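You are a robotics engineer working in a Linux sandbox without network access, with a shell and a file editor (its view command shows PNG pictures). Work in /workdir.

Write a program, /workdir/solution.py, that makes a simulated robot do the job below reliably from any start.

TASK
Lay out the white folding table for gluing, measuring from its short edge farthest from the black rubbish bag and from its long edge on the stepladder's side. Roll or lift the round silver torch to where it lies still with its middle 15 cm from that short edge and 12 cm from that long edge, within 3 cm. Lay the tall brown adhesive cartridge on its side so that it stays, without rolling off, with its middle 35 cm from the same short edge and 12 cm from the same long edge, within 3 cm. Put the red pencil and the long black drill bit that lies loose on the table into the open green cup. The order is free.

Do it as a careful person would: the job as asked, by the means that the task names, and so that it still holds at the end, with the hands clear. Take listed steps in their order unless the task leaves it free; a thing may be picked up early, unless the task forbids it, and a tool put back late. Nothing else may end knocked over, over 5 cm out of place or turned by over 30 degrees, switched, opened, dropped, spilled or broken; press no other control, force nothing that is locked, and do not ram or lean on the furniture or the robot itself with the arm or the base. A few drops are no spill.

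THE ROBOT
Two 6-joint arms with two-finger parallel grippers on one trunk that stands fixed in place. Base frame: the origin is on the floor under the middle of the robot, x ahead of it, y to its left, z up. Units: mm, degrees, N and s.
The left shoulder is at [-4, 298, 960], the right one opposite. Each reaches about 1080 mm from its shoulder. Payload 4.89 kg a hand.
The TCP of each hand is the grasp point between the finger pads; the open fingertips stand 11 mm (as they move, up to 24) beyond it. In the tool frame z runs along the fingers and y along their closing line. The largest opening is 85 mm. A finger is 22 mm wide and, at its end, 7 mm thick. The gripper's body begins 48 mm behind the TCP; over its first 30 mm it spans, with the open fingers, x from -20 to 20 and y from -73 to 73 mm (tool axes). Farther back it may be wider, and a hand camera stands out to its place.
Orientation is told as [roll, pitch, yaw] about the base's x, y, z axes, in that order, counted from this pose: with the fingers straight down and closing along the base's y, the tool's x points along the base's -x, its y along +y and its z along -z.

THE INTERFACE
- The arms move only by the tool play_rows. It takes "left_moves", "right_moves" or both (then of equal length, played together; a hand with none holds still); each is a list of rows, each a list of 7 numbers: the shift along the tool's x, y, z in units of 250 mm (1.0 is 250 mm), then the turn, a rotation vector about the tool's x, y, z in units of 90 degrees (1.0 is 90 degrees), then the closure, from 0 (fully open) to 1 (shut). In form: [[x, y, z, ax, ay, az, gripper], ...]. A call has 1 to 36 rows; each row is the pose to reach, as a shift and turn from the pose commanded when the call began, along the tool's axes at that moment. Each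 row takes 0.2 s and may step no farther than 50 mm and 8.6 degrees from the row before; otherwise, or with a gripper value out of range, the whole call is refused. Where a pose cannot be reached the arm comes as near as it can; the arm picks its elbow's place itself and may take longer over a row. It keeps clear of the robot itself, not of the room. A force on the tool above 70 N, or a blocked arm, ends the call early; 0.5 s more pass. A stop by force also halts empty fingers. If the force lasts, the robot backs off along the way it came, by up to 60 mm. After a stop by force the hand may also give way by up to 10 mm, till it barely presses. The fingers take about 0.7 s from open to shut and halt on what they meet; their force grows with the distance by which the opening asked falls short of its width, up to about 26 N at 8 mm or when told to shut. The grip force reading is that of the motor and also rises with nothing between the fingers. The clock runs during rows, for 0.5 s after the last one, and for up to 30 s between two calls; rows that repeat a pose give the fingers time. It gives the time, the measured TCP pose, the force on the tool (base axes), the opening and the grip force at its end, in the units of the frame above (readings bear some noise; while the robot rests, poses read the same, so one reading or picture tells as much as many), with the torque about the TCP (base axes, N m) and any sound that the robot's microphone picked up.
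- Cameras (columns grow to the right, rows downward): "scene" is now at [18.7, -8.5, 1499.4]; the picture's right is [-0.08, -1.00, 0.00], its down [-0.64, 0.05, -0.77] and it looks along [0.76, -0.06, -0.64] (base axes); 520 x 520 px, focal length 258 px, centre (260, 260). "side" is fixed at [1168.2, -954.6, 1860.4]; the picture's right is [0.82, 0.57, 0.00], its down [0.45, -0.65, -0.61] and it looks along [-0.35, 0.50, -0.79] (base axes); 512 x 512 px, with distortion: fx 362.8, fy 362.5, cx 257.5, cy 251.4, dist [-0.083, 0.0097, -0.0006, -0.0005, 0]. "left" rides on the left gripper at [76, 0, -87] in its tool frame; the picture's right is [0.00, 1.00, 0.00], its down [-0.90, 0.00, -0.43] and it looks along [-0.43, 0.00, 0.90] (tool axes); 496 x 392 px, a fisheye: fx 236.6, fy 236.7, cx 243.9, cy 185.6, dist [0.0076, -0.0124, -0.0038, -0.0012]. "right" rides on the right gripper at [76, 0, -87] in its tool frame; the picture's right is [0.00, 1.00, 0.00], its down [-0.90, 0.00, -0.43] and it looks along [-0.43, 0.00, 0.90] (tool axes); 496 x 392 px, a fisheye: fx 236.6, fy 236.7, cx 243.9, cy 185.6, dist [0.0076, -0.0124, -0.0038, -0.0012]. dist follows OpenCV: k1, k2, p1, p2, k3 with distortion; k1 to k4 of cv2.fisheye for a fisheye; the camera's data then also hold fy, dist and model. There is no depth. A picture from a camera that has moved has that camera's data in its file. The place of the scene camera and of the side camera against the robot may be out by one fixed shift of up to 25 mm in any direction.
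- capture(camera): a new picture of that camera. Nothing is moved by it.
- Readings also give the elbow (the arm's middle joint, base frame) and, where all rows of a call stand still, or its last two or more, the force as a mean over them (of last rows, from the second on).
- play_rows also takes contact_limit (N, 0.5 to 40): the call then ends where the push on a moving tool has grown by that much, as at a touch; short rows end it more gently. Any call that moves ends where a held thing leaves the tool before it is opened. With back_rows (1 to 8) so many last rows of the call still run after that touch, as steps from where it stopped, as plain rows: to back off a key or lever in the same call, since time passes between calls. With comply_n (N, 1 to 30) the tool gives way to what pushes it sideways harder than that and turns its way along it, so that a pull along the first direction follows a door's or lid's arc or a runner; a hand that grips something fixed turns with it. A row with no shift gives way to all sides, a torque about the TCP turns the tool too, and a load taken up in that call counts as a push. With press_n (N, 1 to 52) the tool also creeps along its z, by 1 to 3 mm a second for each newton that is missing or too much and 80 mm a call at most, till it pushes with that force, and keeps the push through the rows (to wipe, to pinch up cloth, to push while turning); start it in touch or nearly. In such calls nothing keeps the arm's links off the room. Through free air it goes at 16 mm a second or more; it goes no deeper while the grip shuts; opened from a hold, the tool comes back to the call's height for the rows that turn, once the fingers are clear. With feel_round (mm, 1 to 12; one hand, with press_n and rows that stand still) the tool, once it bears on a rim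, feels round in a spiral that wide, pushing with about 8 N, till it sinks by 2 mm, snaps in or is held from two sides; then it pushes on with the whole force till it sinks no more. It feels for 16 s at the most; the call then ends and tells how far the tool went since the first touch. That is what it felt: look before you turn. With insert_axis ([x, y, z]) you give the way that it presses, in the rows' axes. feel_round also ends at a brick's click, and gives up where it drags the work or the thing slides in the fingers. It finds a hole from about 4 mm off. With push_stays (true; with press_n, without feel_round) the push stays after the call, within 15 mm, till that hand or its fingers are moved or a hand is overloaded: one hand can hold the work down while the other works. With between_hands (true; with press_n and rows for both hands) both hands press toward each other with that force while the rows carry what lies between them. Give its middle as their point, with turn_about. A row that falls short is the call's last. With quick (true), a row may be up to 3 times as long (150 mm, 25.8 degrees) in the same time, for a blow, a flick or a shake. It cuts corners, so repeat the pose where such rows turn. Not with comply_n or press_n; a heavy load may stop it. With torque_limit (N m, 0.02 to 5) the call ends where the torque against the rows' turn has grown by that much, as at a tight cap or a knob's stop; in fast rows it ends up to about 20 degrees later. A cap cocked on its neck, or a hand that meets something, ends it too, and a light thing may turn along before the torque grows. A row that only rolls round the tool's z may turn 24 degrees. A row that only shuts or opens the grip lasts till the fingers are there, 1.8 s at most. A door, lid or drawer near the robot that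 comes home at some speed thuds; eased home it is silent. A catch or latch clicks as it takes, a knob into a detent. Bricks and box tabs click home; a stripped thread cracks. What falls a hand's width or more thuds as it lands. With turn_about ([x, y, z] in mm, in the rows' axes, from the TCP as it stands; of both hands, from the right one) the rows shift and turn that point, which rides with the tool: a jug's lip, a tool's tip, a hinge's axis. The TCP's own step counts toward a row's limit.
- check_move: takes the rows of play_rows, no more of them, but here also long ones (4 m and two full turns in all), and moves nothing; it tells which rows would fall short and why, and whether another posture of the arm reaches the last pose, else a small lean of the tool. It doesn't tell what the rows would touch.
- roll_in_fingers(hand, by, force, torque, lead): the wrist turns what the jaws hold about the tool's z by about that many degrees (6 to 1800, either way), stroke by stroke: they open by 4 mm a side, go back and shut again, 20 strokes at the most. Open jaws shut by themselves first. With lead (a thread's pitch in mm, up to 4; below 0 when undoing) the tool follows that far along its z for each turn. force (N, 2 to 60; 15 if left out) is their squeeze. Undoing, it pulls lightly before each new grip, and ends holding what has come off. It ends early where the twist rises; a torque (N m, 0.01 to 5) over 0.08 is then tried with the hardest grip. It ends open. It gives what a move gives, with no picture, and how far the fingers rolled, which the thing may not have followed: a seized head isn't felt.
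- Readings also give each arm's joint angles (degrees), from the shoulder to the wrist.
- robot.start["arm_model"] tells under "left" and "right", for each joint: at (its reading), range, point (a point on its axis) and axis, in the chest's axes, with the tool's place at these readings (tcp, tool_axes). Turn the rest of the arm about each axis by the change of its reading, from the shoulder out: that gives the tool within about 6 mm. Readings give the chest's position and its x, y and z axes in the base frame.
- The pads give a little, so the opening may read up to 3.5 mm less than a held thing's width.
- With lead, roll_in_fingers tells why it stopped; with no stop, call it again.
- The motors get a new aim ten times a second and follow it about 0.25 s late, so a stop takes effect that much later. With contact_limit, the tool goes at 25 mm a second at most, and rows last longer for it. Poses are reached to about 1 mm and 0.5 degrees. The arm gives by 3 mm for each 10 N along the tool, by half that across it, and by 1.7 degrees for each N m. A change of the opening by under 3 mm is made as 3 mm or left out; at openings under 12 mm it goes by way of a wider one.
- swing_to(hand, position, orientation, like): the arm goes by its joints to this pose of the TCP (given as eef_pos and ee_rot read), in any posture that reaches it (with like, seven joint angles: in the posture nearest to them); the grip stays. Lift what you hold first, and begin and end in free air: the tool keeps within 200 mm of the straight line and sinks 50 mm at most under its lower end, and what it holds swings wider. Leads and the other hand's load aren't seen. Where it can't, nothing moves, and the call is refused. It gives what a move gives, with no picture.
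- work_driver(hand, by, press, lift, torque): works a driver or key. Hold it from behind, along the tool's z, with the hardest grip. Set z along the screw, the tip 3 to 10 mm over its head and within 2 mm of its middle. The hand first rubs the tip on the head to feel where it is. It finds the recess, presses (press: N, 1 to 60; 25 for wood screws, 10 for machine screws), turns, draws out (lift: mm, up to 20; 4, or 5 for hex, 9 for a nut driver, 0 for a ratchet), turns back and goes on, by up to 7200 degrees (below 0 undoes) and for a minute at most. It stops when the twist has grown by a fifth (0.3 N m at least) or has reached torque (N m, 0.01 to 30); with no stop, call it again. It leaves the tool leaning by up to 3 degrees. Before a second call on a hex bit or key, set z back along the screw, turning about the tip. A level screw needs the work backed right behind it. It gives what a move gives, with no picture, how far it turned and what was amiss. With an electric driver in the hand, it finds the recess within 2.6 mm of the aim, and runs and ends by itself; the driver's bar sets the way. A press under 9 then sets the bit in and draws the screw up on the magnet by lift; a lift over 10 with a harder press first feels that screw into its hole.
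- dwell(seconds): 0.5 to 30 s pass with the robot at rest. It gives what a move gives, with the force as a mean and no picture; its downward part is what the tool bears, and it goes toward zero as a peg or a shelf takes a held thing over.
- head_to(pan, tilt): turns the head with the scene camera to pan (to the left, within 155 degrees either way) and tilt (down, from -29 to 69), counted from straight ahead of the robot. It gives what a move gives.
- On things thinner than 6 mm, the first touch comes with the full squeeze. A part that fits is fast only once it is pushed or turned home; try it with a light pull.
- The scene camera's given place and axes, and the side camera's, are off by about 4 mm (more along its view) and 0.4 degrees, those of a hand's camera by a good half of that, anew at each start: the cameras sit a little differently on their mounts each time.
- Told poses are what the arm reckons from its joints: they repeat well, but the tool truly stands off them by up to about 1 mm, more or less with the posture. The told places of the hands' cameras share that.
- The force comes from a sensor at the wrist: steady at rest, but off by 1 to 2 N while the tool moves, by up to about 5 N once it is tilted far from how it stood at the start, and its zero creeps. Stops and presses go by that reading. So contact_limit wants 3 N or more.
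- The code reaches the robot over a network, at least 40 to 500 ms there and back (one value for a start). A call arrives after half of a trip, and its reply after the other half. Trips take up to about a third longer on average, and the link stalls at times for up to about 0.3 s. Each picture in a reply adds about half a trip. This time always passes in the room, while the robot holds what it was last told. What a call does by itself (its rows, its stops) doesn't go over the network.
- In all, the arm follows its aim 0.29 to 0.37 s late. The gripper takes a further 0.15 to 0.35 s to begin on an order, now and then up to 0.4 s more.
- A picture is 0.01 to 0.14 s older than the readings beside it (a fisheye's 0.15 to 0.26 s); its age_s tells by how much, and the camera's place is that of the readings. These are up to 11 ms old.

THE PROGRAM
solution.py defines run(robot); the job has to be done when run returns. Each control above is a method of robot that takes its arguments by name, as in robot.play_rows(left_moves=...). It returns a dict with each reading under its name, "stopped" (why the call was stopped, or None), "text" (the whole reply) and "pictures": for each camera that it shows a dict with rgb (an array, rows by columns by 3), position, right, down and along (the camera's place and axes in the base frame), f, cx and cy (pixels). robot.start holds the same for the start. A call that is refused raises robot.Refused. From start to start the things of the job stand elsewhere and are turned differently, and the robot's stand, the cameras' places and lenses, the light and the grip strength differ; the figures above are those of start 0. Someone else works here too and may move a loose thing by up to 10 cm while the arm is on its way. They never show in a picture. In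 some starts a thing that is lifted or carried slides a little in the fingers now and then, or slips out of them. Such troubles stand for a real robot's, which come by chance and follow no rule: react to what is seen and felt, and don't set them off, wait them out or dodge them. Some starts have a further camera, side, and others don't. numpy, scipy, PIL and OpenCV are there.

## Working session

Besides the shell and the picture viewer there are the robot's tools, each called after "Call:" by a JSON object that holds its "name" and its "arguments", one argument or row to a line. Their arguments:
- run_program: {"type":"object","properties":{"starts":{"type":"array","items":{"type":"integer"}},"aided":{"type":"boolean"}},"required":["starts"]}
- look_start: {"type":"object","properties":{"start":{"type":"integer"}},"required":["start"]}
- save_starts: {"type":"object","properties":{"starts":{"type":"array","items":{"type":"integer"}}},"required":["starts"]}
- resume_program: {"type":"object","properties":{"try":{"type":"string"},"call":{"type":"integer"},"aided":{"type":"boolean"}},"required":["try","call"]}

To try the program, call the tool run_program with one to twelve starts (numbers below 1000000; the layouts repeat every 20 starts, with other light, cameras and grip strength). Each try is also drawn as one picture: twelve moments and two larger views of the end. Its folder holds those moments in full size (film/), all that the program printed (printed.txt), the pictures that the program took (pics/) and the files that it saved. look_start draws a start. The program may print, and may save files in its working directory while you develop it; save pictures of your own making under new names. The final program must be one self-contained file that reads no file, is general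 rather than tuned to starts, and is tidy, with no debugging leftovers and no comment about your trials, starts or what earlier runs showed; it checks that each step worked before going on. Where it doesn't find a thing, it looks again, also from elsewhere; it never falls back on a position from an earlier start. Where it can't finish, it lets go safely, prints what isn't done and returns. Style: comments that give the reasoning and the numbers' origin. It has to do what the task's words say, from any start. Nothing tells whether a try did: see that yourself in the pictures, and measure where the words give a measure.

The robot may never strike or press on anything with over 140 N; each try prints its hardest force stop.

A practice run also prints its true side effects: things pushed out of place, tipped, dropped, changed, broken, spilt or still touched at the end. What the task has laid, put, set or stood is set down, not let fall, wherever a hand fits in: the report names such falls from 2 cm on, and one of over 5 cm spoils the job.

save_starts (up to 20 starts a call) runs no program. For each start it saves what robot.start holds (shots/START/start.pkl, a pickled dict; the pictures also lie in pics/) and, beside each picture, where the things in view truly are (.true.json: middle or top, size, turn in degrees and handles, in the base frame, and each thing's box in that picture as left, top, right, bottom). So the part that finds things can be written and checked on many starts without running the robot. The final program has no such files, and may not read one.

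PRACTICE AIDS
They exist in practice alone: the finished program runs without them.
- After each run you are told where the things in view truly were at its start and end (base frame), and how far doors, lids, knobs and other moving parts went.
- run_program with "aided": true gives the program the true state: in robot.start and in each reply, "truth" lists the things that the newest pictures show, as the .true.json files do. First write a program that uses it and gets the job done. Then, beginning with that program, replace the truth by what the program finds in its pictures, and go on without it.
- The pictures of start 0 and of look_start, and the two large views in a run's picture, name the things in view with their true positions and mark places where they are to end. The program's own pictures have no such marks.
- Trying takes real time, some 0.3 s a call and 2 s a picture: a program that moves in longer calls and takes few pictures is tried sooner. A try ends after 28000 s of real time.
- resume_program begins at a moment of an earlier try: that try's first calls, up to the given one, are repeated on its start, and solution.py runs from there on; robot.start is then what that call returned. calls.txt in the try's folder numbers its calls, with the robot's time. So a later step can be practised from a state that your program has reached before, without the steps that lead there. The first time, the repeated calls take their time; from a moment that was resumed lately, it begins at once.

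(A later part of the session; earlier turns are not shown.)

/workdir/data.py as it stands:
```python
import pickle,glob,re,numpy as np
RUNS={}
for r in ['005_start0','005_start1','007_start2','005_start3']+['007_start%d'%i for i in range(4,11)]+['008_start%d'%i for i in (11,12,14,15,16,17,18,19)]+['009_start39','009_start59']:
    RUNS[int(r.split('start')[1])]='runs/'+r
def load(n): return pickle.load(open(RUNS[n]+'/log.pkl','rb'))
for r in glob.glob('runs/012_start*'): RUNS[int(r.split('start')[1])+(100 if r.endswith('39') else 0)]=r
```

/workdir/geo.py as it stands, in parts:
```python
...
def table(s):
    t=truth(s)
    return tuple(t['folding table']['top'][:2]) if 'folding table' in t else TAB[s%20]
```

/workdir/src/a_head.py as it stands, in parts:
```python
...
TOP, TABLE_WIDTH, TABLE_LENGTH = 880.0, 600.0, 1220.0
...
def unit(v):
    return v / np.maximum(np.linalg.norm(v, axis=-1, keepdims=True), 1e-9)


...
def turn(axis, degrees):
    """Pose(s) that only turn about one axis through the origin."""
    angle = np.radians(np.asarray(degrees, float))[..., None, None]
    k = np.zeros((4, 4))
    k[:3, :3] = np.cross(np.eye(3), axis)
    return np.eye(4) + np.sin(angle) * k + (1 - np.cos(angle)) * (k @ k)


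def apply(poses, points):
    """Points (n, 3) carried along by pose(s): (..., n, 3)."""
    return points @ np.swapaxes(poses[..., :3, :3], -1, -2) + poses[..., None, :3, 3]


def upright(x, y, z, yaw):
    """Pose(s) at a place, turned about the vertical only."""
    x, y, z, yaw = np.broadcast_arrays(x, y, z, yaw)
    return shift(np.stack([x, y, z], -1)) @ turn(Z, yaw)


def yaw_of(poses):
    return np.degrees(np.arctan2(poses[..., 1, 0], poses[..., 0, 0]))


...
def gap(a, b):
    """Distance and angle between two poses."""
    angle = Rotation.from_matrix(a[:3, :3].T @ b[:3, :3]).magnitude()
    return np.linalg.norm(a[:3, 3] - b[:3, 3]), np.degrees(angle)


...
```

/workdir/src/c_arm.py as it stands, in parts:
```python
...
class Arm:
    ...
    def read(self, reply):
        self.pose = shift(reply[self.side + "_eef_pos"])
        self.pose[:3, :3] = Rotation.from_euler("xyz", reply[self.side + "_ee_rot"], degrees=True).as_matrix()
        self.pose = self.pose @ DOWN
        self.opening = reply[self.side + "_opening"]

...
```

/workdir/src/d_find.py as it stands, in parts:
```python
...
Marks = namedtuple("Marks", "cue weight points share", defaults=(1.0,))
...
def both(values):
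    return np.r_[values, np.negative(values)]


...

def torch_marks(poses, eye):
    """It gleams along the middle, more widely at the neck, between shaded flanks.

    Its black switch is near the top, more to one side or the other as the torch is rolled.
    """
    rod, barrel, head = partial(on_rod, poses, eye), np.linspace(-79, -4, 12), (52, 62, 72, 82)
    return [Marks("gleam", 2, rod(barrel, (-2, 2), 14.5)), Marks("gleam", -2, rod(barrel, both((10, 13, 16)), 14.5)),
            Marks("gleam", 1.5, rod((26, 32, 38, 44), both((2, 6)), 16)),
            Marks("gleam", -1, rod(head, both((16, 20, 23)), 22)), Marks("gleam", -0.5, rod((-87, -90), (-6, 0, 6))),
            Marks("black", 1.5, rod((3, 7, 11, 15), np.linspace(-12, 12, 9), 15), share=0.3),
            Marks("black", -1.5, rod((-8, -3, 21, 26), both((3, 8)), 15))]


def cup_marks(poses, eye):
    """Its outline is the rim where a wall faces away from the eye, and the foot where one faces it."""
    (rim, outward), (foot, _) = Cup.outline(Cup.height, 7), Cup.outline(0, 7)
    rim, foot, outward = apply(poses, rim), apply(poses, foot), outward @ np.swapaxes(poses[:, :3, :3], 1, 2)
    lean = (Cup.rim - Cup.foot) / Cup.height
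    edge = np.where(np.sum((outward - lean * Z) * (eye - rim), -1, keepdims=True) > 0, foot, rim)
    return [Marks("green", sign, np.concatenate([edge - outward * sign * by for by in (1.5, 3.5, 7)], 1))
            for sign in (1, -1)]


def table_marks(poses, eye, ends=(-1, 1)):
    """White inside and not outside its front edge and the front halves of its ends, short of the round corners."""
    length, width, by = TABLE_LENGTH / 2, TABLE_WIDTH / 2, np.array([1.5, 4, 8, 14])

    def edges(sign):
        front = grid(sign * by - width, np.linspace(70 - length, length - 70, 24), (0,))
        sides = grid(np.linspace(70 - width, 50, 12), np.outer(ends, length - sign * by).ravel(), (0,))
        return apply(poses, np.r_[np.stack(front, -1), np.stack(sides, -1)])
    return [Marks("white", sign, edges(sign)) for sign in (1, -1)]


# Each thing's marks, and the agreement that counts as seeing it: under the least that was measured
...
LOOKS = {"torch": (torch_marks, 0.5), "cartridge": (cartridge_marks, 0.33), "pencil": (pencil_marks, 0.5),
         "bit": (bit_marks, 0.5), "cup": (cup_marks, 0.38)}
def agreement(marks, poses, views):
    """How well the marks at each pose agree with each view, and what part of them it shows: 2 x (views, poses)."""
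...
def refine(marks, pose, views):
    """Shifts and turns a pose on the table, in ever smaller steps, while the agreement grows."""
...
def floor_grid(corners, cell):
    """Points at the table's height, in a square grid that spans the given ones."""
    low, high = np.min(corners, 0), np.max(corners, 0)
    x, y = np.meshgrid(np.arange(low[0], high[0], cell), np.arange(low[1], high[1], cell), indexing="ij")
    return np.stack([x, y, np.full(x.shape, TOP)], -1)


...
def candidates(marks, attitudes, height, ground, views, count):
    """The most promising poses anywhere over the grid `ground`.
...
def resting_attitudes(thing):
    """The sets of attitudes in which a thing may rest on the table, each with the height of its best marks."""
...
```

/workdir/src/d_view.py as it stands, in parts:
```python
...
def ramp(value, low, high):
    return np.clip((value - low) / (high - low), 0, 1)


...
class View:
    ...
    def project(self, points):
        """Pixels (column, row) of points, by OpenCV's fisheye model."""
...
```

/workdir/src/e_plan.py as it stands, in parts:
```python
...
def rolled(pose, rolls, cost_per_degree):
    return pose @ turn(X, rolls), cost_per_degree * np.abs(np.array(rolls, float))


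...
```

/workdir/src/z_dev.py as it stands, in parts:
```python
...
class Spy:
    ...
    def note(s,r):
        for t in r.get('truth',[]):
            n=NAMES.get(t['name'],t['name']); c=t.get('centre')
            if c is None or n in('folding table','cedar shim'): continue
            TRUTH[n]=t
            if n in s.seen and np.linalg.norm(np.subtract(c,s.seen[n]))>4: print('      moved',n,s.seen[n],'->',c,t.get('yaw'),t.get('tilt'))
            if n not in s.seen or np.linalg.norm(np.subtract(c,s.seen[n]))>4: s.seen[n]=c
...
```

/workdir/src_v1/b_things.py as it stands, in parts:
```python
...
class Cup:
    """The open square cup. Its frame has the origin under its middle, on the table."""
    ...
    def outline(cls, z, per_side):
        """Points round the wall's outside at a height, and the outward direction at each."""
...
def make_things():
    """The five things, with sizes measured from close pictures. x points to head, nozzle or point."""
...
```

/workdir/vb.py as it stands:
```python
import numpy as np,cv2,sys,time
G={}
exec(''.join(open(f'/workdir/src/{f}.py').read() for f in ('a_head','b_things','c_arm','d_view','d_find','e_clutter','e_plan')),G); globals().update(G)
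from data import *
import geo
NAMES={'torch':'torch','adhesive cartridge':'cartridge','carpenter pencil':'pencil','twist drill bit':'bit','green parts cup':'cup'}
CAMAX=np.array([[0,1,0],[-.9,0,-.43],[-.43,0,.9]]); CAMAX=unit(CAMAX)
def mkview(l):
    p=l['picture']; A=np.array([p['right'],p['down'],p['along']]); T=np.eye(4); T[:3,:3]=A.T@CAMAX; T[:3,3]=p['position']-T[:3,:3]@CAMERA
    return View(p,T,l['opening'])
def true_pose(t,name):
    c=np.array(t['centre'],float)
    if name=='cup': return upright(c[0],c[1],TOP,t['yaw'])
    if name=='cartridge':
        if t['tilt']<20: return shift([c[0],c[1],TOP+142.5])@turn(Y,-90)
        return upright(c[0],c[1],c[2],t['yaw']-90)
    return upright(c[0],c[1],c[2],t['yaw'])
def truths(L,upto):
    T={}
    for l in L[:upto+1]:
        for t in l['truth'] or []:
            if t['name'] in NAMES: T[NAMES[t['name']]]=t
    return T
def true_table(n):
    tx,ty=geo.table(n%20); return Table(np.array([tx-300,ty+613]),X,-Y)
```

```bash
cd /workdir; sed -i "s/if c is None or n in('folding table','cedar shim'): continue/if c is None or n in('folding table','cedar shim','hinge pack','cam fitting') or sum(u['name']==t['name'] for u in r['truth'])>1: continue/" src/z_dev.py; cat > sl.sh <<'E'
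#!/bin/sh
grep -v "^   #\|moved cedar\|moved hinge\|moved cam\|^  recheck\|^  plan\|^      moved" $1/log.txt | cut -c1-${2:-110}
E
chmod +x sl.sh; ./sl.sh runs/013_start0 | head -90
```

```text
  locate torch 42 q 0.71  at [764. 289. 899.] yaw 2 ERR -2 2 2
  locate cartridge 42 q 0.76  at [ 894. -106. 1022.] yaw 0 ERR -1 -1 0
  locate pencil 42 q 0.93  at [ 652. -168.  884.] yaw 3 ERR -2 -0 -1
  locate bit 42 q 0.82  at [ 624. -411.  884.] yaw 94 ERR -1 -1 -0
  locate cup 42 q 0.77  at [740. -33. 880.] yaw 23 ERR -2 0 -1
  table [602. 418. 880.] goals [[718.0, 265.0], [713.0, 65.0]]
HANDLE torch left cost 1
  glance torch r 0.72 s 1.00 d 2 0 at [765. 287. 899.] yaw 2 ERR -1 0 2
  glance torch r 0.72 s 0.99 d 3 2 at [765. 286. 899.] yaw 0 ERR -1 -1 0
  glance torch r 0.36 s 0.69  None
Trying again: the torch is not where it was.
  locate torch 3 q 0.64  at [764. 289. 899.] yaw 1 ERR -2 2 1
  incup pencil None 
  locate pencil 3 q 0.82  at [ 652. -169.  884.] yaw 3 ERR -2 -1 -1
HANDLE torch left cost 27
  glance torch r 0.73 s 1.00 d 2 2 at [764. 288. 899.] yaw -0 ERR -2 1 -0
  glance torch r 0.67 s 1.00 d 0 3 at [764. 290. 899.] yaw -1 ERR -2 3 -1
  glance torch r 0.31 s 0.87  None
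Trying again: the torch is not where it was.
  locate torch 3 q 0.63  at [764. 289. 899.] yaw 1 ERR -2 2 1
  incup pencil None 
  locate pencil 3 q 0.82  at [ 652. -169.  884.] yaw 4 ERR -2 -1 -0
HANDLE torch left cost 42
  glance torch r 0.75 s 0.93 d 2 0 at [764. 287. 899.] yaw 2 ERR -2 0 2
  glance torch r 0.52 s 0.73 d 0 0 at [764. 289. 899.] yaw 1 ERR -2 2 1
  glance torch r 0.22 s 0.51  None
Trying again: the torch is not where it was.
  locate torch 3 q 0.64  at [763. 289. 899.] yaw 1 ERR -3 2 1
  incup pencil None 
  locate pencil 3 q 0.81  at [ 652. -169.  884.] yaw 3 ERR -2 -1 -1
HANDLE torch left cost 100
  glance torch r 0.73 s 1.00 d 2 1 at [765. 287. 899.] yaw 0 ERR -1 -0 0
  glance torch r 0.64 s 1.00 d 4 3 at [767. 289. 899.] yaw -1 ERR 1 2 -1
  glance torch r 0.33 s 0.96  None
Trying again: the torch is not where it was.
  locate torch 3 q 0.64  at [764. 289. 899.] yaw 1 ERR -2 2 1
  incup pencil None 
  locate pencil 3 q 0.82  at [ 652. -169.  884.] yaw 3 ERR -2 -1 -1
HANDLE torch left cost 100
  glance torch r 0.69 s 0.98 d 2 0 at [764. 288. 899.] yaw 2 ERR -2 1 2
  glance torch r 0.62 s 0.91 d 2 0 at [764. 287. 899.] yaw 1 ERR -2 0 1
  glance torch r 0.38 s 0.66 d 0 0 at [764. 289. 899.] yaw 1 ERR -2 2 1
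  locate torch 3 q 0.57  at [718. 266. 899.] yaw -0 ERR -2 1 1
HANDLE bit right cost 12
  glance bit r 0.91 s 1.00 d 2 1 at [ 625. -412.  884.] yaw 93 ERR 0 -2 -1
  glance bit r 0.83 s 1.00 d 2 1 at [ 625. -411.  884.] yaw 93 ERR 0 -1 -1
  glance bit r 0.74 s 1.00 d 1 1 at [ 625. -411.  884.] yaw 94 ERR -0 -1 0
  glance cup r 0.79 s 1.00 d 4 2 at [741. -36. 880.] yaw 24 ERR -1 -3 0
  glance cup r 0.41 s 0.71 d 0 0 at [740. -33. 880.] yaw 23 ERR -2 0 -1
  locate cup 3 q 0.67  at [741. -30. 880.] yaw 24 ERR -1 3 0
  incup bit at [738. -29. 912.] yaw 63 ERR -4 4 -6 [0.14 0.64 0.39]
HANDLE pencil left cost 10
  glance pencil r 0.94 s 1.00 d 2 1 at [ 653. -167.  884.] yaw 2 ERR -1 1 -2
  glance pencil r 0.91 s 1.00 d 2 1 at [ 651. -168.  884.] yaw 5 ERR -3 0 1
  glance pencil r 0.82 s 1.00 d 10 1 at [ 642. -168.  884.] yaw 5 ERR -12 -0 1
  glance cup r 0.73 s 0.69 d 0 0 at [741. -30. 880.] yaw 24 ERR -1 3 0
  glance cup r 0.84 s 0.60 d 0 0 at [741. -30. 880.] yaw 24 ERR -1 3 0
  locate cup 3 q 0.65  at [741. -31. 880.] yaw 24 ERR -1 2 -0
  incup pencil at [741. -37. 951.] yaw -109 ERR 0 -1 3 [0.58 0.7  0.81]
  incup bit at [738. -30. 912.] yaw 66 ERR -4 3 -3 [0.33 0.57 0.13]
HANDLE cup right cost 18
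  glance cup r 0.75 s 0.94 d 4 0 at [739. -35. 880.] yaw 24 ERR -3 -2 -0
  glance cup r 0.66 s 0.88 d 3 1 at [740. -34. 880.] yaw 22 ERR -2 -1 -2
  glance cup r 0.61 s 0.73 d 0 0 at [741. -31. 880.] yaw 24 ERR -1 2 -0
  locate cup 3 q 0.73  at [739. -75. 880.] yaw 8 ERR -3 -2 -0
  incup pencil at [738. -81. 951.] yaw -125 ERR -3 -6 2 [0.67 0.6  0.69]
  incup bit None 
  locate bit 3 q 0.51  at [ 785. -197.  884.] yaw -2 ERR 43 -124 35
HANDLE cartridge left cost 80
  glance cartridge r 0.89 s 1.00 d 1 0 at [ 895. -106. 1022.] yaw 0 ERR -0 -1 0
  glance cartridge r 0.77 s 0.72 d 0 0 at [ 894. -106. 1022.] yaw 0 ERR -1 -1 0
  glance cartridge r 0.45 s 0.35 d 0 0 at [ 894. -106. 1022.] yaw 0 ERR -1 -1 0
  locate cartridge 3 q 0.77  at [702.  57. 904.] yaw -30 ERR 1 1 -0
  incup bit None 
  locate bit 3 q 0.43 REJECT at [ 787. -199.  884.] yaw -2 ERR 45 -126 35
  incup bit None 
  locate bit 44 q 0.54  at [ 730. -516.  884.] yaw 10 ERR -12 -443 -43
  locate cup 3 q 0.63  at [740. -71. 880.] yaw 8 ERR -2 2 0
  incup pencil at [739. -77. 951.] yaw -125 ERR -2 -2 2 [0.63 0.57 0.78]
  locate torch 3 q 0.58  at [718. 266. 899.] yaw 0 ERR -2 1 1
  locate cartridge 3 q 0.76  at [702.  58. 904.] yaw -30 ERR 1 2 -0
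  incup bit None 
  locate bit 3 q 0.40 REJECT at [ 732. -519.  884.] yaw 8 ERR -10 -446 -45
  incup bit None 
  locate bit 44 q 0.62  at [ 730. -517.  884.] yaw 9 ERR -12 -444 -44
Not in place: bit.
```

```bash
cd /workdir; ./sl.sh runs/013_start10 | grep -v "locate.* 3 \|incup" | head -70; cat > gl.py <<'E'
import sys,pickle,cv2,numpy as np
# last-stage glances: gl.py out name ncols scale runs...
out,name,n,sc=sys.argv[1],sys.argv[2],int(sys.argv[3]),float(sys.argv[4]); ims=[]
for run in sys.argv[5:]:
    L=pickle.load(open(run+'/log.pkl','rb'))
    for i,l in enumerate(L):
        if l['tag'].startswith('glance') and (name=='all' or name in l['tag']) and (i+1==len(L) or L[i+1]['tag']!=l['tag']):
            im=cv2.resize(l['picture']['rgb'][:330,20:470,::-1],None,fx=sc,fy=sc,interpolation=cv2.INTER_AREA); cv2.putText(im,f"{run[-3:]} {i} {l['tag'][7:]}",(3,im.shape[0]-6),0,0.45,(0,255,255),1); ims.append(im)
while len(ims)%n: ims.append(ims[0]*0)
cv2.imwrite(out,np.vstack([np.hstack(ims[i:i+n]) for i in range(0,len(ims),n)]))
E
python gl.py v/a.png all 6 0.6 runs/013_start0 runs/013_start10
```

```text
  locate torch 43 q 0.70  at [700. 254. 899.] yaw 2 ERR -1 4 2
  locate cartridge 43 q 0.68  at [ 820. -102. 1022.] yaw 0 ERR -0 2 0
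  locate pencil 43 q 0.92  at [ 690. -144.  884.] yaw 39 ERR -3 -0 -0
  locate bit 43 q 0.81  at [ 573. -412.  884.] yaw 94 ERR -2 -2 -0
  locate cup 43 q 0.65  at [651.  -3. 880.] yaw 77 ERR -2 2 -1
  table [553. 422. 880.] goals [[669.0, 269.0], [664.0, 69.0]]
HANDLE torch left cost 1
  glance torch r 0.72 s 1.00 d 2 1 at [701. 252. 899.] yaw 1 ERR -0 2 1
  glance torch r 0.74 s 0.99 d 4 3 at [702. 250. 899.] yaw -0 ERR 1 0 -0
  glance torch r 0.36 s 0.71  None
Trying again: the torch is not where it was.
HANDLE torch right cost 6
  glance torch r 0.68 s 1.00 d 4 2 at [703. 253. 899.] yaw -1 ERR 2 3 -1
  glance torch r 0.67 s 0.96 d 2 1 at [701. 252. 899.] yaw -0 ERR -0 2 -0
  glance torch r 0.34 s 0.80  None
Trying again: the torch is not where it was.
HANDLE torch right cost 25
  glance torch r 0.81 s 1.00 d 5 0 at [698. 248. 899.] yaw 1 ERR -3 -2 1
  glance torch r 0.73 s 1.00 d 2 2 at [698. 251. 899.] yaw -1 ERR -3 1 -1
  glance torch r 0.60 s 0.88 d 3 0 at [700. 255. 899.] yaw 1 ERR -1 5 1
HANDLE bit right cost 11
  glance bit r 0.91 s 1.00 d 2 1 at [ 575. -413.  884.] yaw 94 ERR 0 -3 0
  glance bit r 0.83 s 1.00 d 2 1 at [ 575. -413.  884.] yaw 94 ERR 0 -3 0
  glance bit r 0.71 s 1.00 d 3 1 at [ 575. -414.  884.] yaw 95 ERR -0 -4 1
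  glance cup r 0.82 s 1.00 d 9 0 at [656. -10. 880.] yaw 77 ERR 3 -5 -0
  glance cup r 0.36 s 0.74 d 0 0 at [651.  -3. 880.] yaw 77 ERR -2 2 -1
HANDLE pencil left cost 14
  glance pencil r 1.00 s 1.00 d 5 0 at [ 695. -144.  884.] yaw 38 ERR 2 -0 -1
  glance pencil r 1.00 s 0.94 d 6 0 at [ 695. -143.  884.] yaw 38 ERR 2 1 -1
  glance pencil r 0.99 s 0.88 d 6 0 at [ 696. -144.  884.] yaw 39 ERR 3 -0 -0
  glance cup r 0.59 s 0.95 d 2 1 at [654.  -2. 880.] yaw 76 ERR 1 3 -1
  glance cup r 0.37 s 0.84  None
Trying again: the cup is not where it was.
HANDLE pencil left cost 17
  glance pencil r 0.97 s 1.00 d 6 1 at [ 694. -141.  884.] yaw 39 ERR -0 4 -0
  glance pencil r 0.95 s 1.00 d 6 0 at [ 693. -141.  884.] yaw 39 ERR -1 4 0
Trying again: the fingers met something on the way to the pencil.
HANDLE pencil left cost 27
  glance pencil r 0.99 s 0.99 d 6 0 at [ 725. -154.  884.] yaw 37 ERR 2 0 0
  glance pencil r 1.00 s 0.80 d 5 0 at [ 725. -154.  884.] yaw 37 ERR 2 0 -0
  glance pencil r 0.88 s 0.75 d 0 0 at [ 720. -156.  884.] yaw 37 ERR -3 -2 0
  glance cup r 0.50 s 0.99 d 4 1 at [654.  -4. 880.] yaw 76 ERR 1 1 -1
  glance cup r 0.21 s 0.77  None
Trying again: the cup is not where it was.
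HANDLE pencil right cost 37
  glance pencil r 0.97 s 1.00 d 1 1 at [ 722. -157.  884.] yaw 37 ERR -2 -2 -0
  glance pencil r 0.95 s 1.00 d 1 0 at [ 723. -158.  884.] yaw 38 ERR -1 -3 1
  glance pencil r 0.89 s 1.00 d 3 0 at [ 720. -160.  884.] yaw 38 ERR -4 -5 1
  glance cup r 0.19 s 0.42 d 0 0 at [653.  -1. 880.] yaw 75 ERR -0 4 -2
  glance cup r 0.49 s 0.61 d 0 0 at [653.  -1. 880.] yaw 75 ERR -0 4 -2
HANDLE cup left cost 58
  glance cup r 0.65 s 0.94 d 1 0 at [653.  -1. 880.] yaw 75 ERR -0 4 -2
  glance cup r 0.64 s 0.84 d 0 1 at [653.  -1. 880.] yaw 76 ERR -0 4 -1
  glance cup r 0.60 s 0.76 d 2 0 at [654.  -1. 880.] yaw 75 ERR 1 4 -2
  locate cup 45 q 0.57  at [640. -90. 880.] yaw -14 ERR -2 2 -1
HANDLE cartridge left cost 85
  glance cartridge r 0.90 s 1.00 d 5 0 at [ 821. -107. 1022.] yaw 0 ERR 1 -3 0
  glance cartridge r 0.64 s 0.69 d 0 0 at [ 820. -102. 1022.] yaw 0 ERR -0 2 0
  glance cartridge r 0.38 s 0.36 d 0 0 at [ 820. -102. 1022.] yaw 0 ERR -0 2 0
HANDLE cup right cost 14
  glance cup r 0.84 s 0.94 d 7 0 at [646. -93. 880.] yaw 77 ERR 4 -1 -0
  glance cup r 0.72 s 0.87 d 7 2 at [646. -93. 880.] yaw 78 ERR 4 -1 1
  glance cup r 0.67 s 0.68 d 0 0 at [640. -90. 880.] yaw 76 ERR -2 2 -1
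The table is laid out.
```

View /workdir/v/a.png

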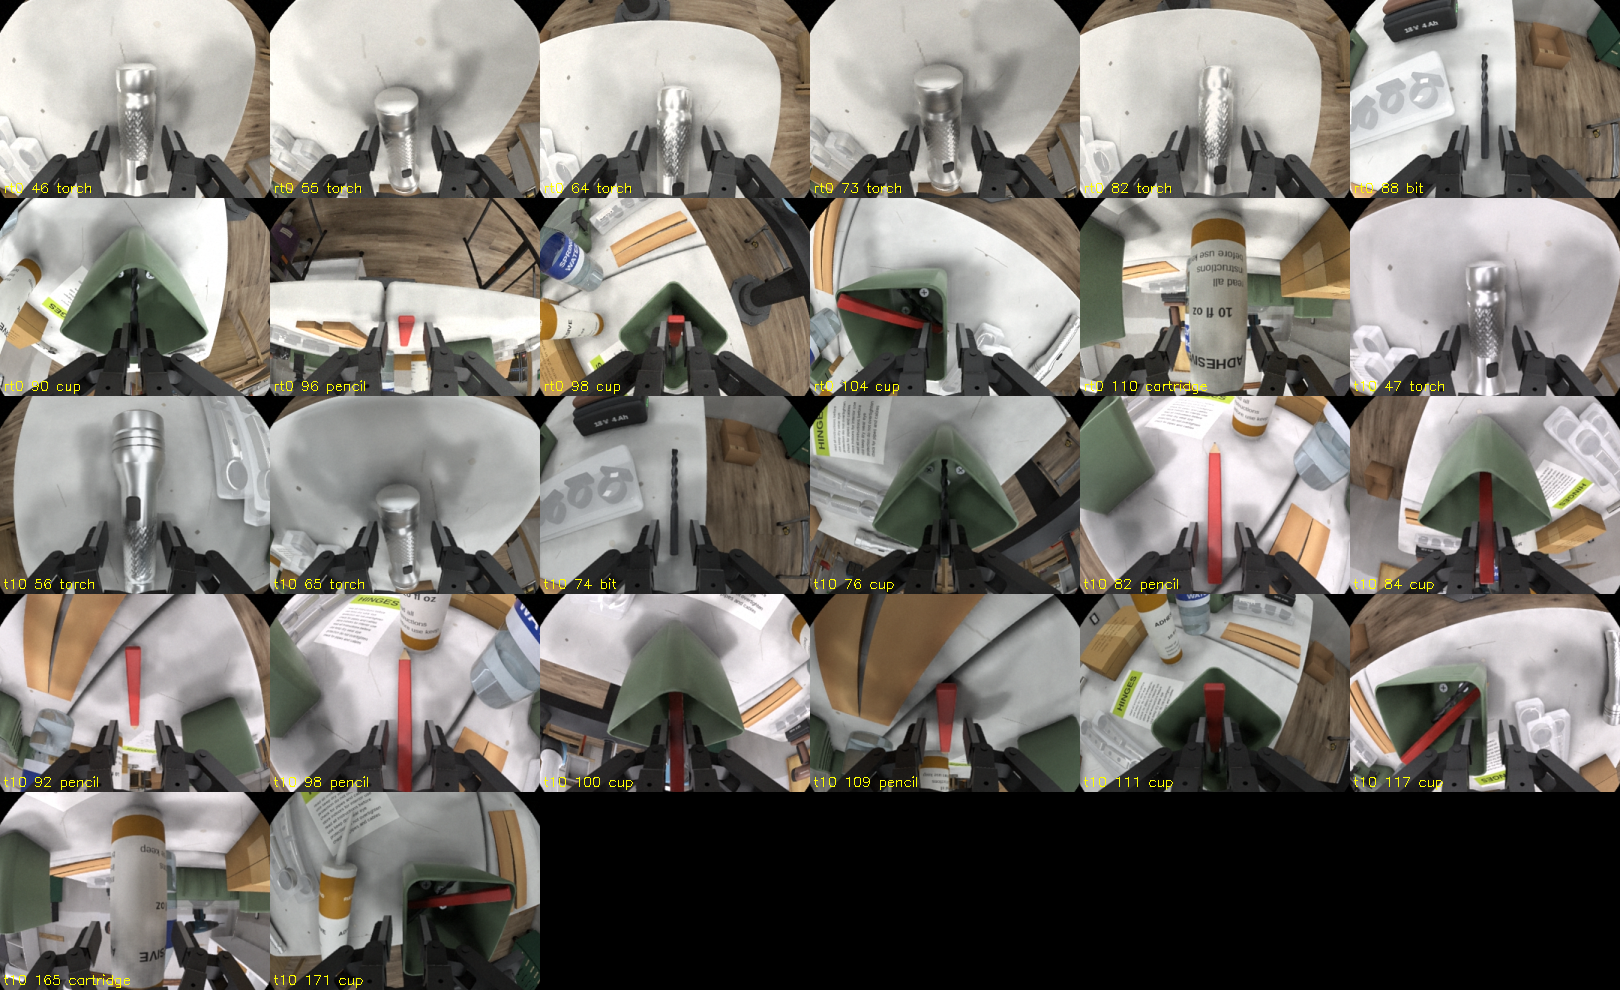

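```bash
cd /workdir; cat > dm.py <<'E'
# draw marks: dm.py run name idx...
from vb import *
import pickle
L=pickle.load(open(sys.argv[1]+'/log.pkl','rb')); name=sys.argv[2]; ims=[]
for i in map(int,sys.argv[3:]):
    v=mkview(L[i]); m=LOOKS[name][0]; p=refine(m,L[i]['poses'][name],[v]); gs=m(p[None],v.eye)
    a=np.clip(np.nan_to_num(v.rgb[...,::-1])*220,0,255).astype(np.uint8); b=cv2.cvtColor(((np.nan_to_num(v.cues[gs[0].cue])+1)*127).astype(np.uint8),cv2.COLOR_GRAY2BGR)
    for g in gs:
        for q in v.project(g.points[0]): cv2.circle(b,tuple(np.round(q).astype(int).tolist()),1,(0,200,0) if g.weight>0 else (0,0,255),-1)
    ag,sh=agreement(m,p[None],[v]); cv2.putText(b,'%d r%.2f'%(i,ag[0,0]/sh[0,0]),(30,290),0,.6,(0,255,255),2)
    ims.append(np.vstack([a[:300,40:450],b[:300,40:450]]))
cv2.imwrite('v/a.png',np.hstack(ims))
E
python dm.py runs/013_start10 cup 76 84 100 110
```

```text
(no output)
```

View /workdir/v/a.png

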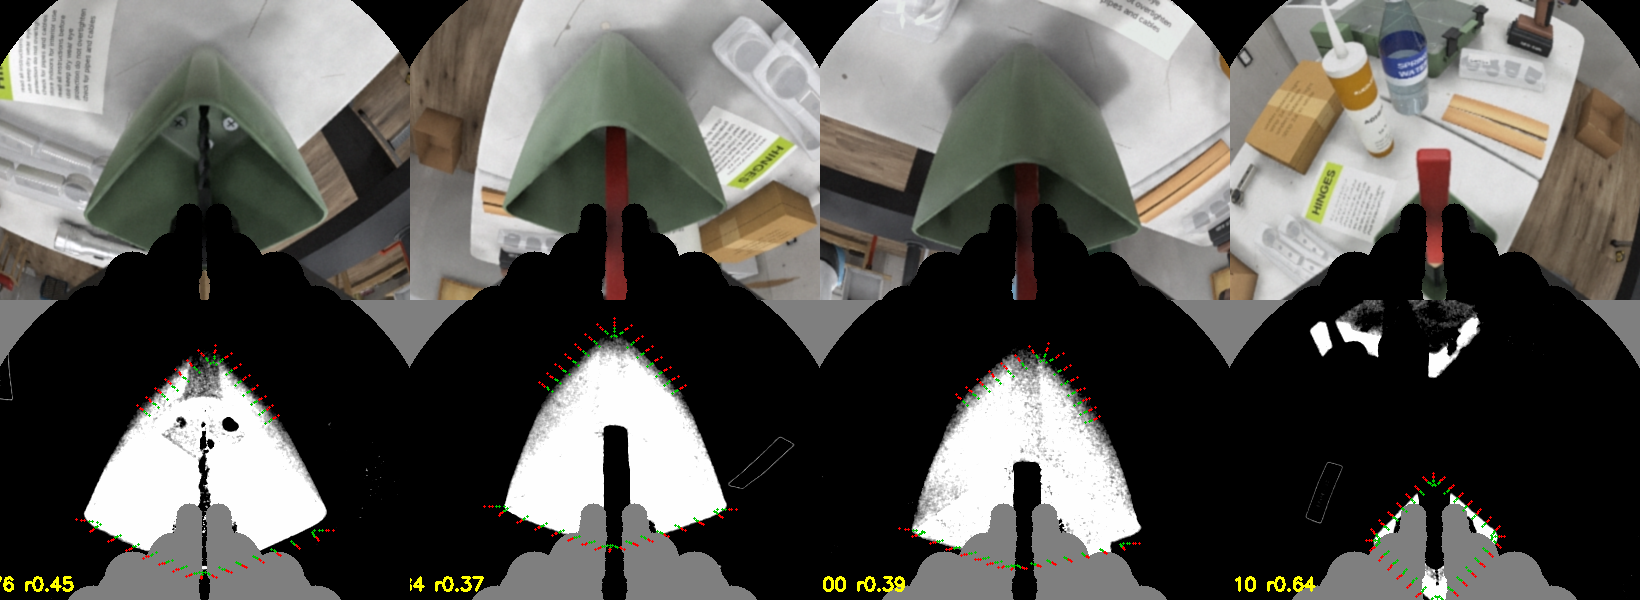

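```bash
cd /workdir; grep -h "recheck" runs/013_start*/log.txt | awk '$0~/None/ || $8>10' | cut -c1-100; grep -h "REJECT" runs/013_start10/log.txt | cut -c1-100; cp src/d_find.py /tmp/d_find_old.py; python - <<'E'
s=open('src/d_find.py').read()
i=s.index('def cup_marks'); j=s.index('def table_marks')
s=s[:i]+'''def cup_marks(poses, eye):
    """Its outline is the rim where a wall faces away from the eye, and the foot where one faces it.

    The lowest 5 mm mirror the table and don't look green.
    """
    (rim, outward), (foot, _) = Cup.outline(Cup.height, 7), Cup.outline(5, 7)
    rim, foot, outward = apply(poses, rim), apply(poses, foot), outward @ np.swapaxes(poses[:, :3, :3], 1, 2)
    lean = (Cup.rim - Cup.foot) / Cup.height
    corners = np.where(np.sum((outward - lean * Z) * (eye - rim), -1, keepdims=True) > 0, foot, rim)
    sides = np.roll(corners, -1, 1) - corners
    lengths = np.linalg.norm(sides, axis=-1, keepdims=True)
    ends = np.cumsum(lengths, 1)
    at = ends[:, -1:] * (np.arange(48)[:, None] + 0.5) / 48   # evenly round the outline
    pick = partial(np.take_along_axis, indices=np.sum(at > np.swapaxes(ends, 1, 2), -1, keepdims=True), axis=1)
    edge = pick(corners) + pick(sides) * (1 - (pick(ends) - at) / pick(lengths))
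    outward = unit(np.cross(pick(sides), eye - edge))
    return [Marks("green", sign, np.concatenate([edge - outward * sign * by for by in (1.5, 3.5, 7)], 1))
            for sign in (1, -1)]


'''+s[j:]
i=s.index('def torch_marks'); j=s.index('def cup_marks')
s=s[:i]+'''def torch_marks(poses, eye):
    """It gleams along the middle, more widely at the neck, between shaded flanks; in the hand's shadow it is dull.

    Its black switch is near the top, more to one side or the other as the torch is rolled.
    """
    rod, barrel, head = partial(on_rod, poses, eye), np.linspace(-79, -4, 12), (52, 62, 72, 82)
    lit = 0.15 + 0.85 * ramp(eye[2] - TOP, 130, 190)
    return [Marks("gleam", 2 * lit, rod(barrel, (-2, 2), 14.5)),
            Marks("gleam", -2 * lit, rod(barrel, both((10, 13, 16)), 14.5)),
            Marks("gleam", 1.5 * lit, rod((26, 32, 38, 44), both((2, 6)), 16)),
            Marks("gleam", -lit, rod(head, both((16, 20, 23)), 22)),
            Marks("gleam", -0.5 * lit, rod((-87, -90), (-6, 0, 6))),
            Marks("black", 1.5, rod((3, 7, 11, 15), np.linspace(-12, 12, 9), 15), share=0.3),
            Marks("black", -1.5, rod((-8, -3, 21, 26), both((3, 8)), 15))]


'''+s[j:]
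open('src/d_find.py','w').write(s)
E
cat > gt.py <<'E'
# glance test: true ratio and ratio when the thing is believed 40-70 mm away
from vb import *
import pickle,glob
def stats(name,runs):
  for run in runs:
    L=pickle.load(open(run+'/log.pkl','rb')); out=[]; T={}
    for i,l in enumerate(L):
        for t in l['truth'] or []:
            if t['name'] in NAMES: T[NAMES[t['name']]]=t
        if l['tag']=='glance '+name:
            v=mkview(l); th=make_things()[name]; m=LOOKS[name][0]; tp=true_pose(T[name],name)
            if name!='cup' and tp[2,0]<.9: tp[2,3]=TOP+th.rest
            p=refine(m,tp,[v]); a,s=agreement(m,np.stack([tp,p]),[v]); r=a[0,1]/s[0].max()
            f=[]
            for d in ((60,0),(-60,0),(0,45),(0,-45)):
                w=tp.copy(); w[:3,3]+=(upright(0,0,0,yaw_of(tp))@np.r_[d,0,0])[:3]; q=refine(m,w,[v]); a2,s2=agreement(m,np.stack([w,q]),[v])
                if s2[0,0]>1/3 and gap(w,q)[0]<16: f.append(a2[0,1]/s2[0].max())
            out.append('%.2f/%.2f s%.1f e%.0f'%(r,max(f+[0]),s[0,0],gap(p,tp)[0]))
    print(run[5:],' | '.join(out))
stats(sys.argv[1],sys.argv[2:])
E
python gt.py cup runs/013_start* runs/007_start{2,4,5,6,7,8} runs/008_start1{1,2,4,5}; python gt.py torch runs/013_start*
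```

```text
  recheck pencil r 0.03 s 0.35  None
  recheck pencil r 0.00 s 0.35  None
  recheck pencil r 0.00 s 0.35  None
  recheck pencil r 0.04 s 0.36  None
  recheck bit r -0.00 s 1.00  None
  recheck bit r 0.37 s 1.00  None
  recheck pencil r 0.33 s 1.00  None
  recheck pencil r 0.31 s 1.00  None
  recheck pencil r 0.23 s 1.00  None
  locate cup 3 q 0.27 REJECT at [624. -84. 880.] yaw 76 ERR -18 8 -1
  locate bit 3 q 0.30 REJECT at [ 739. -191.  884.] yaw 0 ERR 97 -99 -31
  locate bit 3 q 0.24 REJECT at [ 741. -190.  884.] yaw -2 ERR 105 -169 -23
  locate bit 3 q 0.24 REJECT at [ 740. -191.  884.] yaw -1 ERR 104 -170 -22
013_start0 0.90/0.40 s1.0 e3 | 0.71/0.35 s0.8 e2 | 0.91/0.38 s0.7 e0 | 0.97/0.38 s0.6 e1 | 0.75/0.37 s0.9 e4 | 0.74/0.31 s0.9 e1 | 0.76/0.39 s0.8 e1
013_start10 0.84/0.41 s1.0 e5 | 0.65/0.36 s0.8 e4 | 0.74/0.33 s1.0 e3 | 0.71/0.35 s0.9 e4 | 0.67/0.31 s1.0 e0 | 0.58/0.30 s0.8 e1 | 0.71/0.13 s0.5 e2 | 0.99/0.40 s0.6 e2 | 0.71/0.36 s1.0 e4 | 0.72/0.42 s0.9 e4 | 0.77/0.48 s0.8 e4 | 0.86/0.25 s1.0 e4 | 0.76/0.33 s0.9 e2 | 0.72/0.53 s0.8 e4
007_start2 0.89/0.39 s1.0 e1 | 0.80/0.31 s0.4 e1
007_start4 0.81/0.39 s1.0 e2 | 0.79/0.31 s1.0 e3 | 0.74/0.33 s1.0 e3 | 0.70/0.30 s0.9 e0
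007_start5 0.88/0.37 s1.0 e3 | 0.76/0.41 s0.9 e5 | 0.92/0.35 s0.9 e2 | 0.84/0.37 s1.0 e1
007_start6 0.87/0.39 s1.0 e3 | 0.91/0.26 s0.6 e2 | 0.78/0.29 s0.9 e2 | 0.74/0.21 s0.9 e1
007_start7 0.80/0.38 s1.0 e1 | 0.89/0.34 s0.5 e2 | 0.77/0.45 s1.0 e3 | 0.81/0.35 s0.8 e2
007_start8 0.89/0.38 s1.0 e2 | 0.78/0.24 s0.4 e5
008_start11 0.86/0.40 s0.9 e2 | 0.85/0.40 s1.0 e1 | 0.80/0.33 s1.0 e2
008_start12 0.82/0.35 s0.9 e6 | 0.72/0.16 s0.4 e10
008_start14 0.90/0.39 s1.0 e4 | 0.85/0.35 s1.0 e4 | 0.81/0.44 s0.9 e3 | 0.85/0.37 s0.9 e4
008_start15 0.90/0.40 s1.0 e3 | 0.89/0.40 s1.0 e0 | 0.90/0.39 s0.6 e3 | 0.82/0.35 s1.0 e0
013_start0 0.72/0.40 s1.0 e1 | 0.75/0.50 s1.0 e1 | 0.72/0.50 s0.8 e6 | 0.74/0.39 s1.0 e2 | 0.80/0.37 s1.0 e3 | 0.67/0.56 s0.9 e11 | 0.75/0.56 s0.9 e2 | 0.72/0.29 s0.7 e5 | 0.45/0.44 s0.3 e40 | 0.74/0.38 s1.0 e2 | 0.80/0.38 s1.0 e2 | 0.64/0.59 s1.0 e1 | 0.69/0.49 s1.0 e2 | 0.64/0.64 s0.9 e2 | 0.67/0.00 s0.6 e4
013_start10 0.73/0.42 s1.0 e2 | 0.75/0.57 s1.0 e1 | 0.75/0.49 s0.8 e2 | 0.68/0.43 s1.0 e3 | 0.67/0.49 s1.0 e2 | 0.62/0.50 s0.9 e3 | 0.82/0.38 s1.0 e4 | 0.85/0.29 s1.0 e4 | 0.68/0.00 s0.9 e2
```

```bash
cd /workdir; cat > qt.py <<'E'
from vb import *
import pickle,glob
for run in sys.argv[1:]:
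    L=pickle.load(open(run+'/log.pkl','rb')); idx=[]
    for i,l in enumerate(L):
        if l['tag'].startswith(('row','sweep','<listcomp>')): idx.append(i)
        elif idx: break
    V=[mkview(L[i]) for i in idx]; T=truths(L,idx[-1]); out=[]
    tx,ty=geo.table(int(run.split('start')[1])%20); corners=[(tx-340,ty-650,0),(tx+340,ty+650,0)]
    for name,th in make_things().items():
        m=LOOKS[name][0]; P=[]
        for att,h in resting_attitudes(th):
            f=candidates(m,att,h,floor_grid(corners,3),V,6); P+=f+[p@turn(Z,180) for p in f[:2] if name in('torch','pencil')]
        P=np.array([refine(m,p,V) for p in P]); a,s=agreement(m,P,V); a=-np.sort(-a,0)
        n=np.maximum((s>.75).sum(0)//3,3); q3=a[:3].mean(0); qt=np.array([a[:k,j].mean() for j,k in enumerate(n)])
        d=np.linalg.norm(P[:,:2,3]-T[name]['centre'][:2],axis=1); ok=d<12; bad=d>60
        out.append('%s %.2f/%.2f %.2f/%.2f'%(name[:3],q3[ok].max(),q3[bad].max(),qt[ok].max(),qt[bad].max()))
    print(run[5:],' | '.join(out),flush=True)
E
(python qt.py runs/012_start2* runs/013_start0 & python qt.py runs/012_start3* runs/013_start10; wait); grep -n "locate cup 3 q 0.27" -B14 runs/013_start10/log.txt | grep capture
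```

```text
012_start20 tor 0.71/0.44 0.66/0.44 | car 0.74/0.10 0.70/0.09 | pen 0.96/0.22 0.95/0.21 | bit 0.81/0.52 0.80/0.42 | cup 0.85/0.20 0.82/0.18
012_start33 tor 0.74/0.45 0.70/0.44 | car 0.65/0.10 0.57/0.10 | pen 0.93/0.22 0.91/0.21 | bit 0.81/0.50 0.79/0.43 | cup 0.84/0.21 0.80/0.18
012_start24 tor 0.65/0.44 0.59/0.43 | car 0.68/0.09 0.64/0.08 | pen 0.93/0.31 0.91/0.31 | bit 0.76/0.48 0.75/0.40 | cup 0.87/0.25 0.85/0.22
012_start34 tor 0.75/0.38 0.69/0.33 | car 0.72/0.09 0.66/0.09 | pen 0.96/0.22 0.93/0.21 | bit 0.79/0.46 0.68/0.39 | cup 0.89/0.23 0.86/0.20
012_start29 tor 0.69/0.47 0.66/0.45 | car 0.68/0.09 0.66/0.08 | pen 0.97/0.21 0.94/0.20 | bit 0.80/0.48 0.78/0.38 | cup 0.85/0.23 0.82/0.17
012_start39 tor 0.72/0.45 0.67/0.44 | car 0.69/0.08 0.65/0.08 | pen 0.96/0.37 0.94/0.35 | bit 0.82/0.48 0.79/0.41 | cup 0.71/0.17 0.67/0.14
013_start0 tor 0.70/0.43 0.66/0.42 | car 0.76/0.10 0.73/0.09 | pen 0.93/0.21 0.89/0.20 | bit 0.82/0.54 0.76/0.43 | cup 0.83/0.19 0.78/0.16
013_start10 tor 0.70/0.45 0.66/0.42 | car 0.68/0.09 0.64/0.08 | pen 0.93/0.18 0.91/0.17 | bit 0.81/0.48 0.78/0.38 | cup 0.76/0.18 0.70/0.14
1497-   #301 capture left pic 119 look_round
1505-   #303 capture left pic 120 look_round
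```

```bash
cd /workdir; python dm.py runs/013_start10 cup 118 119 120; grep -n "pic 11[89]\|pic 120" -B2 runs/013_start10/log.txt | grep "r \[" | cut -c1-100
```

```text
(no output)
```

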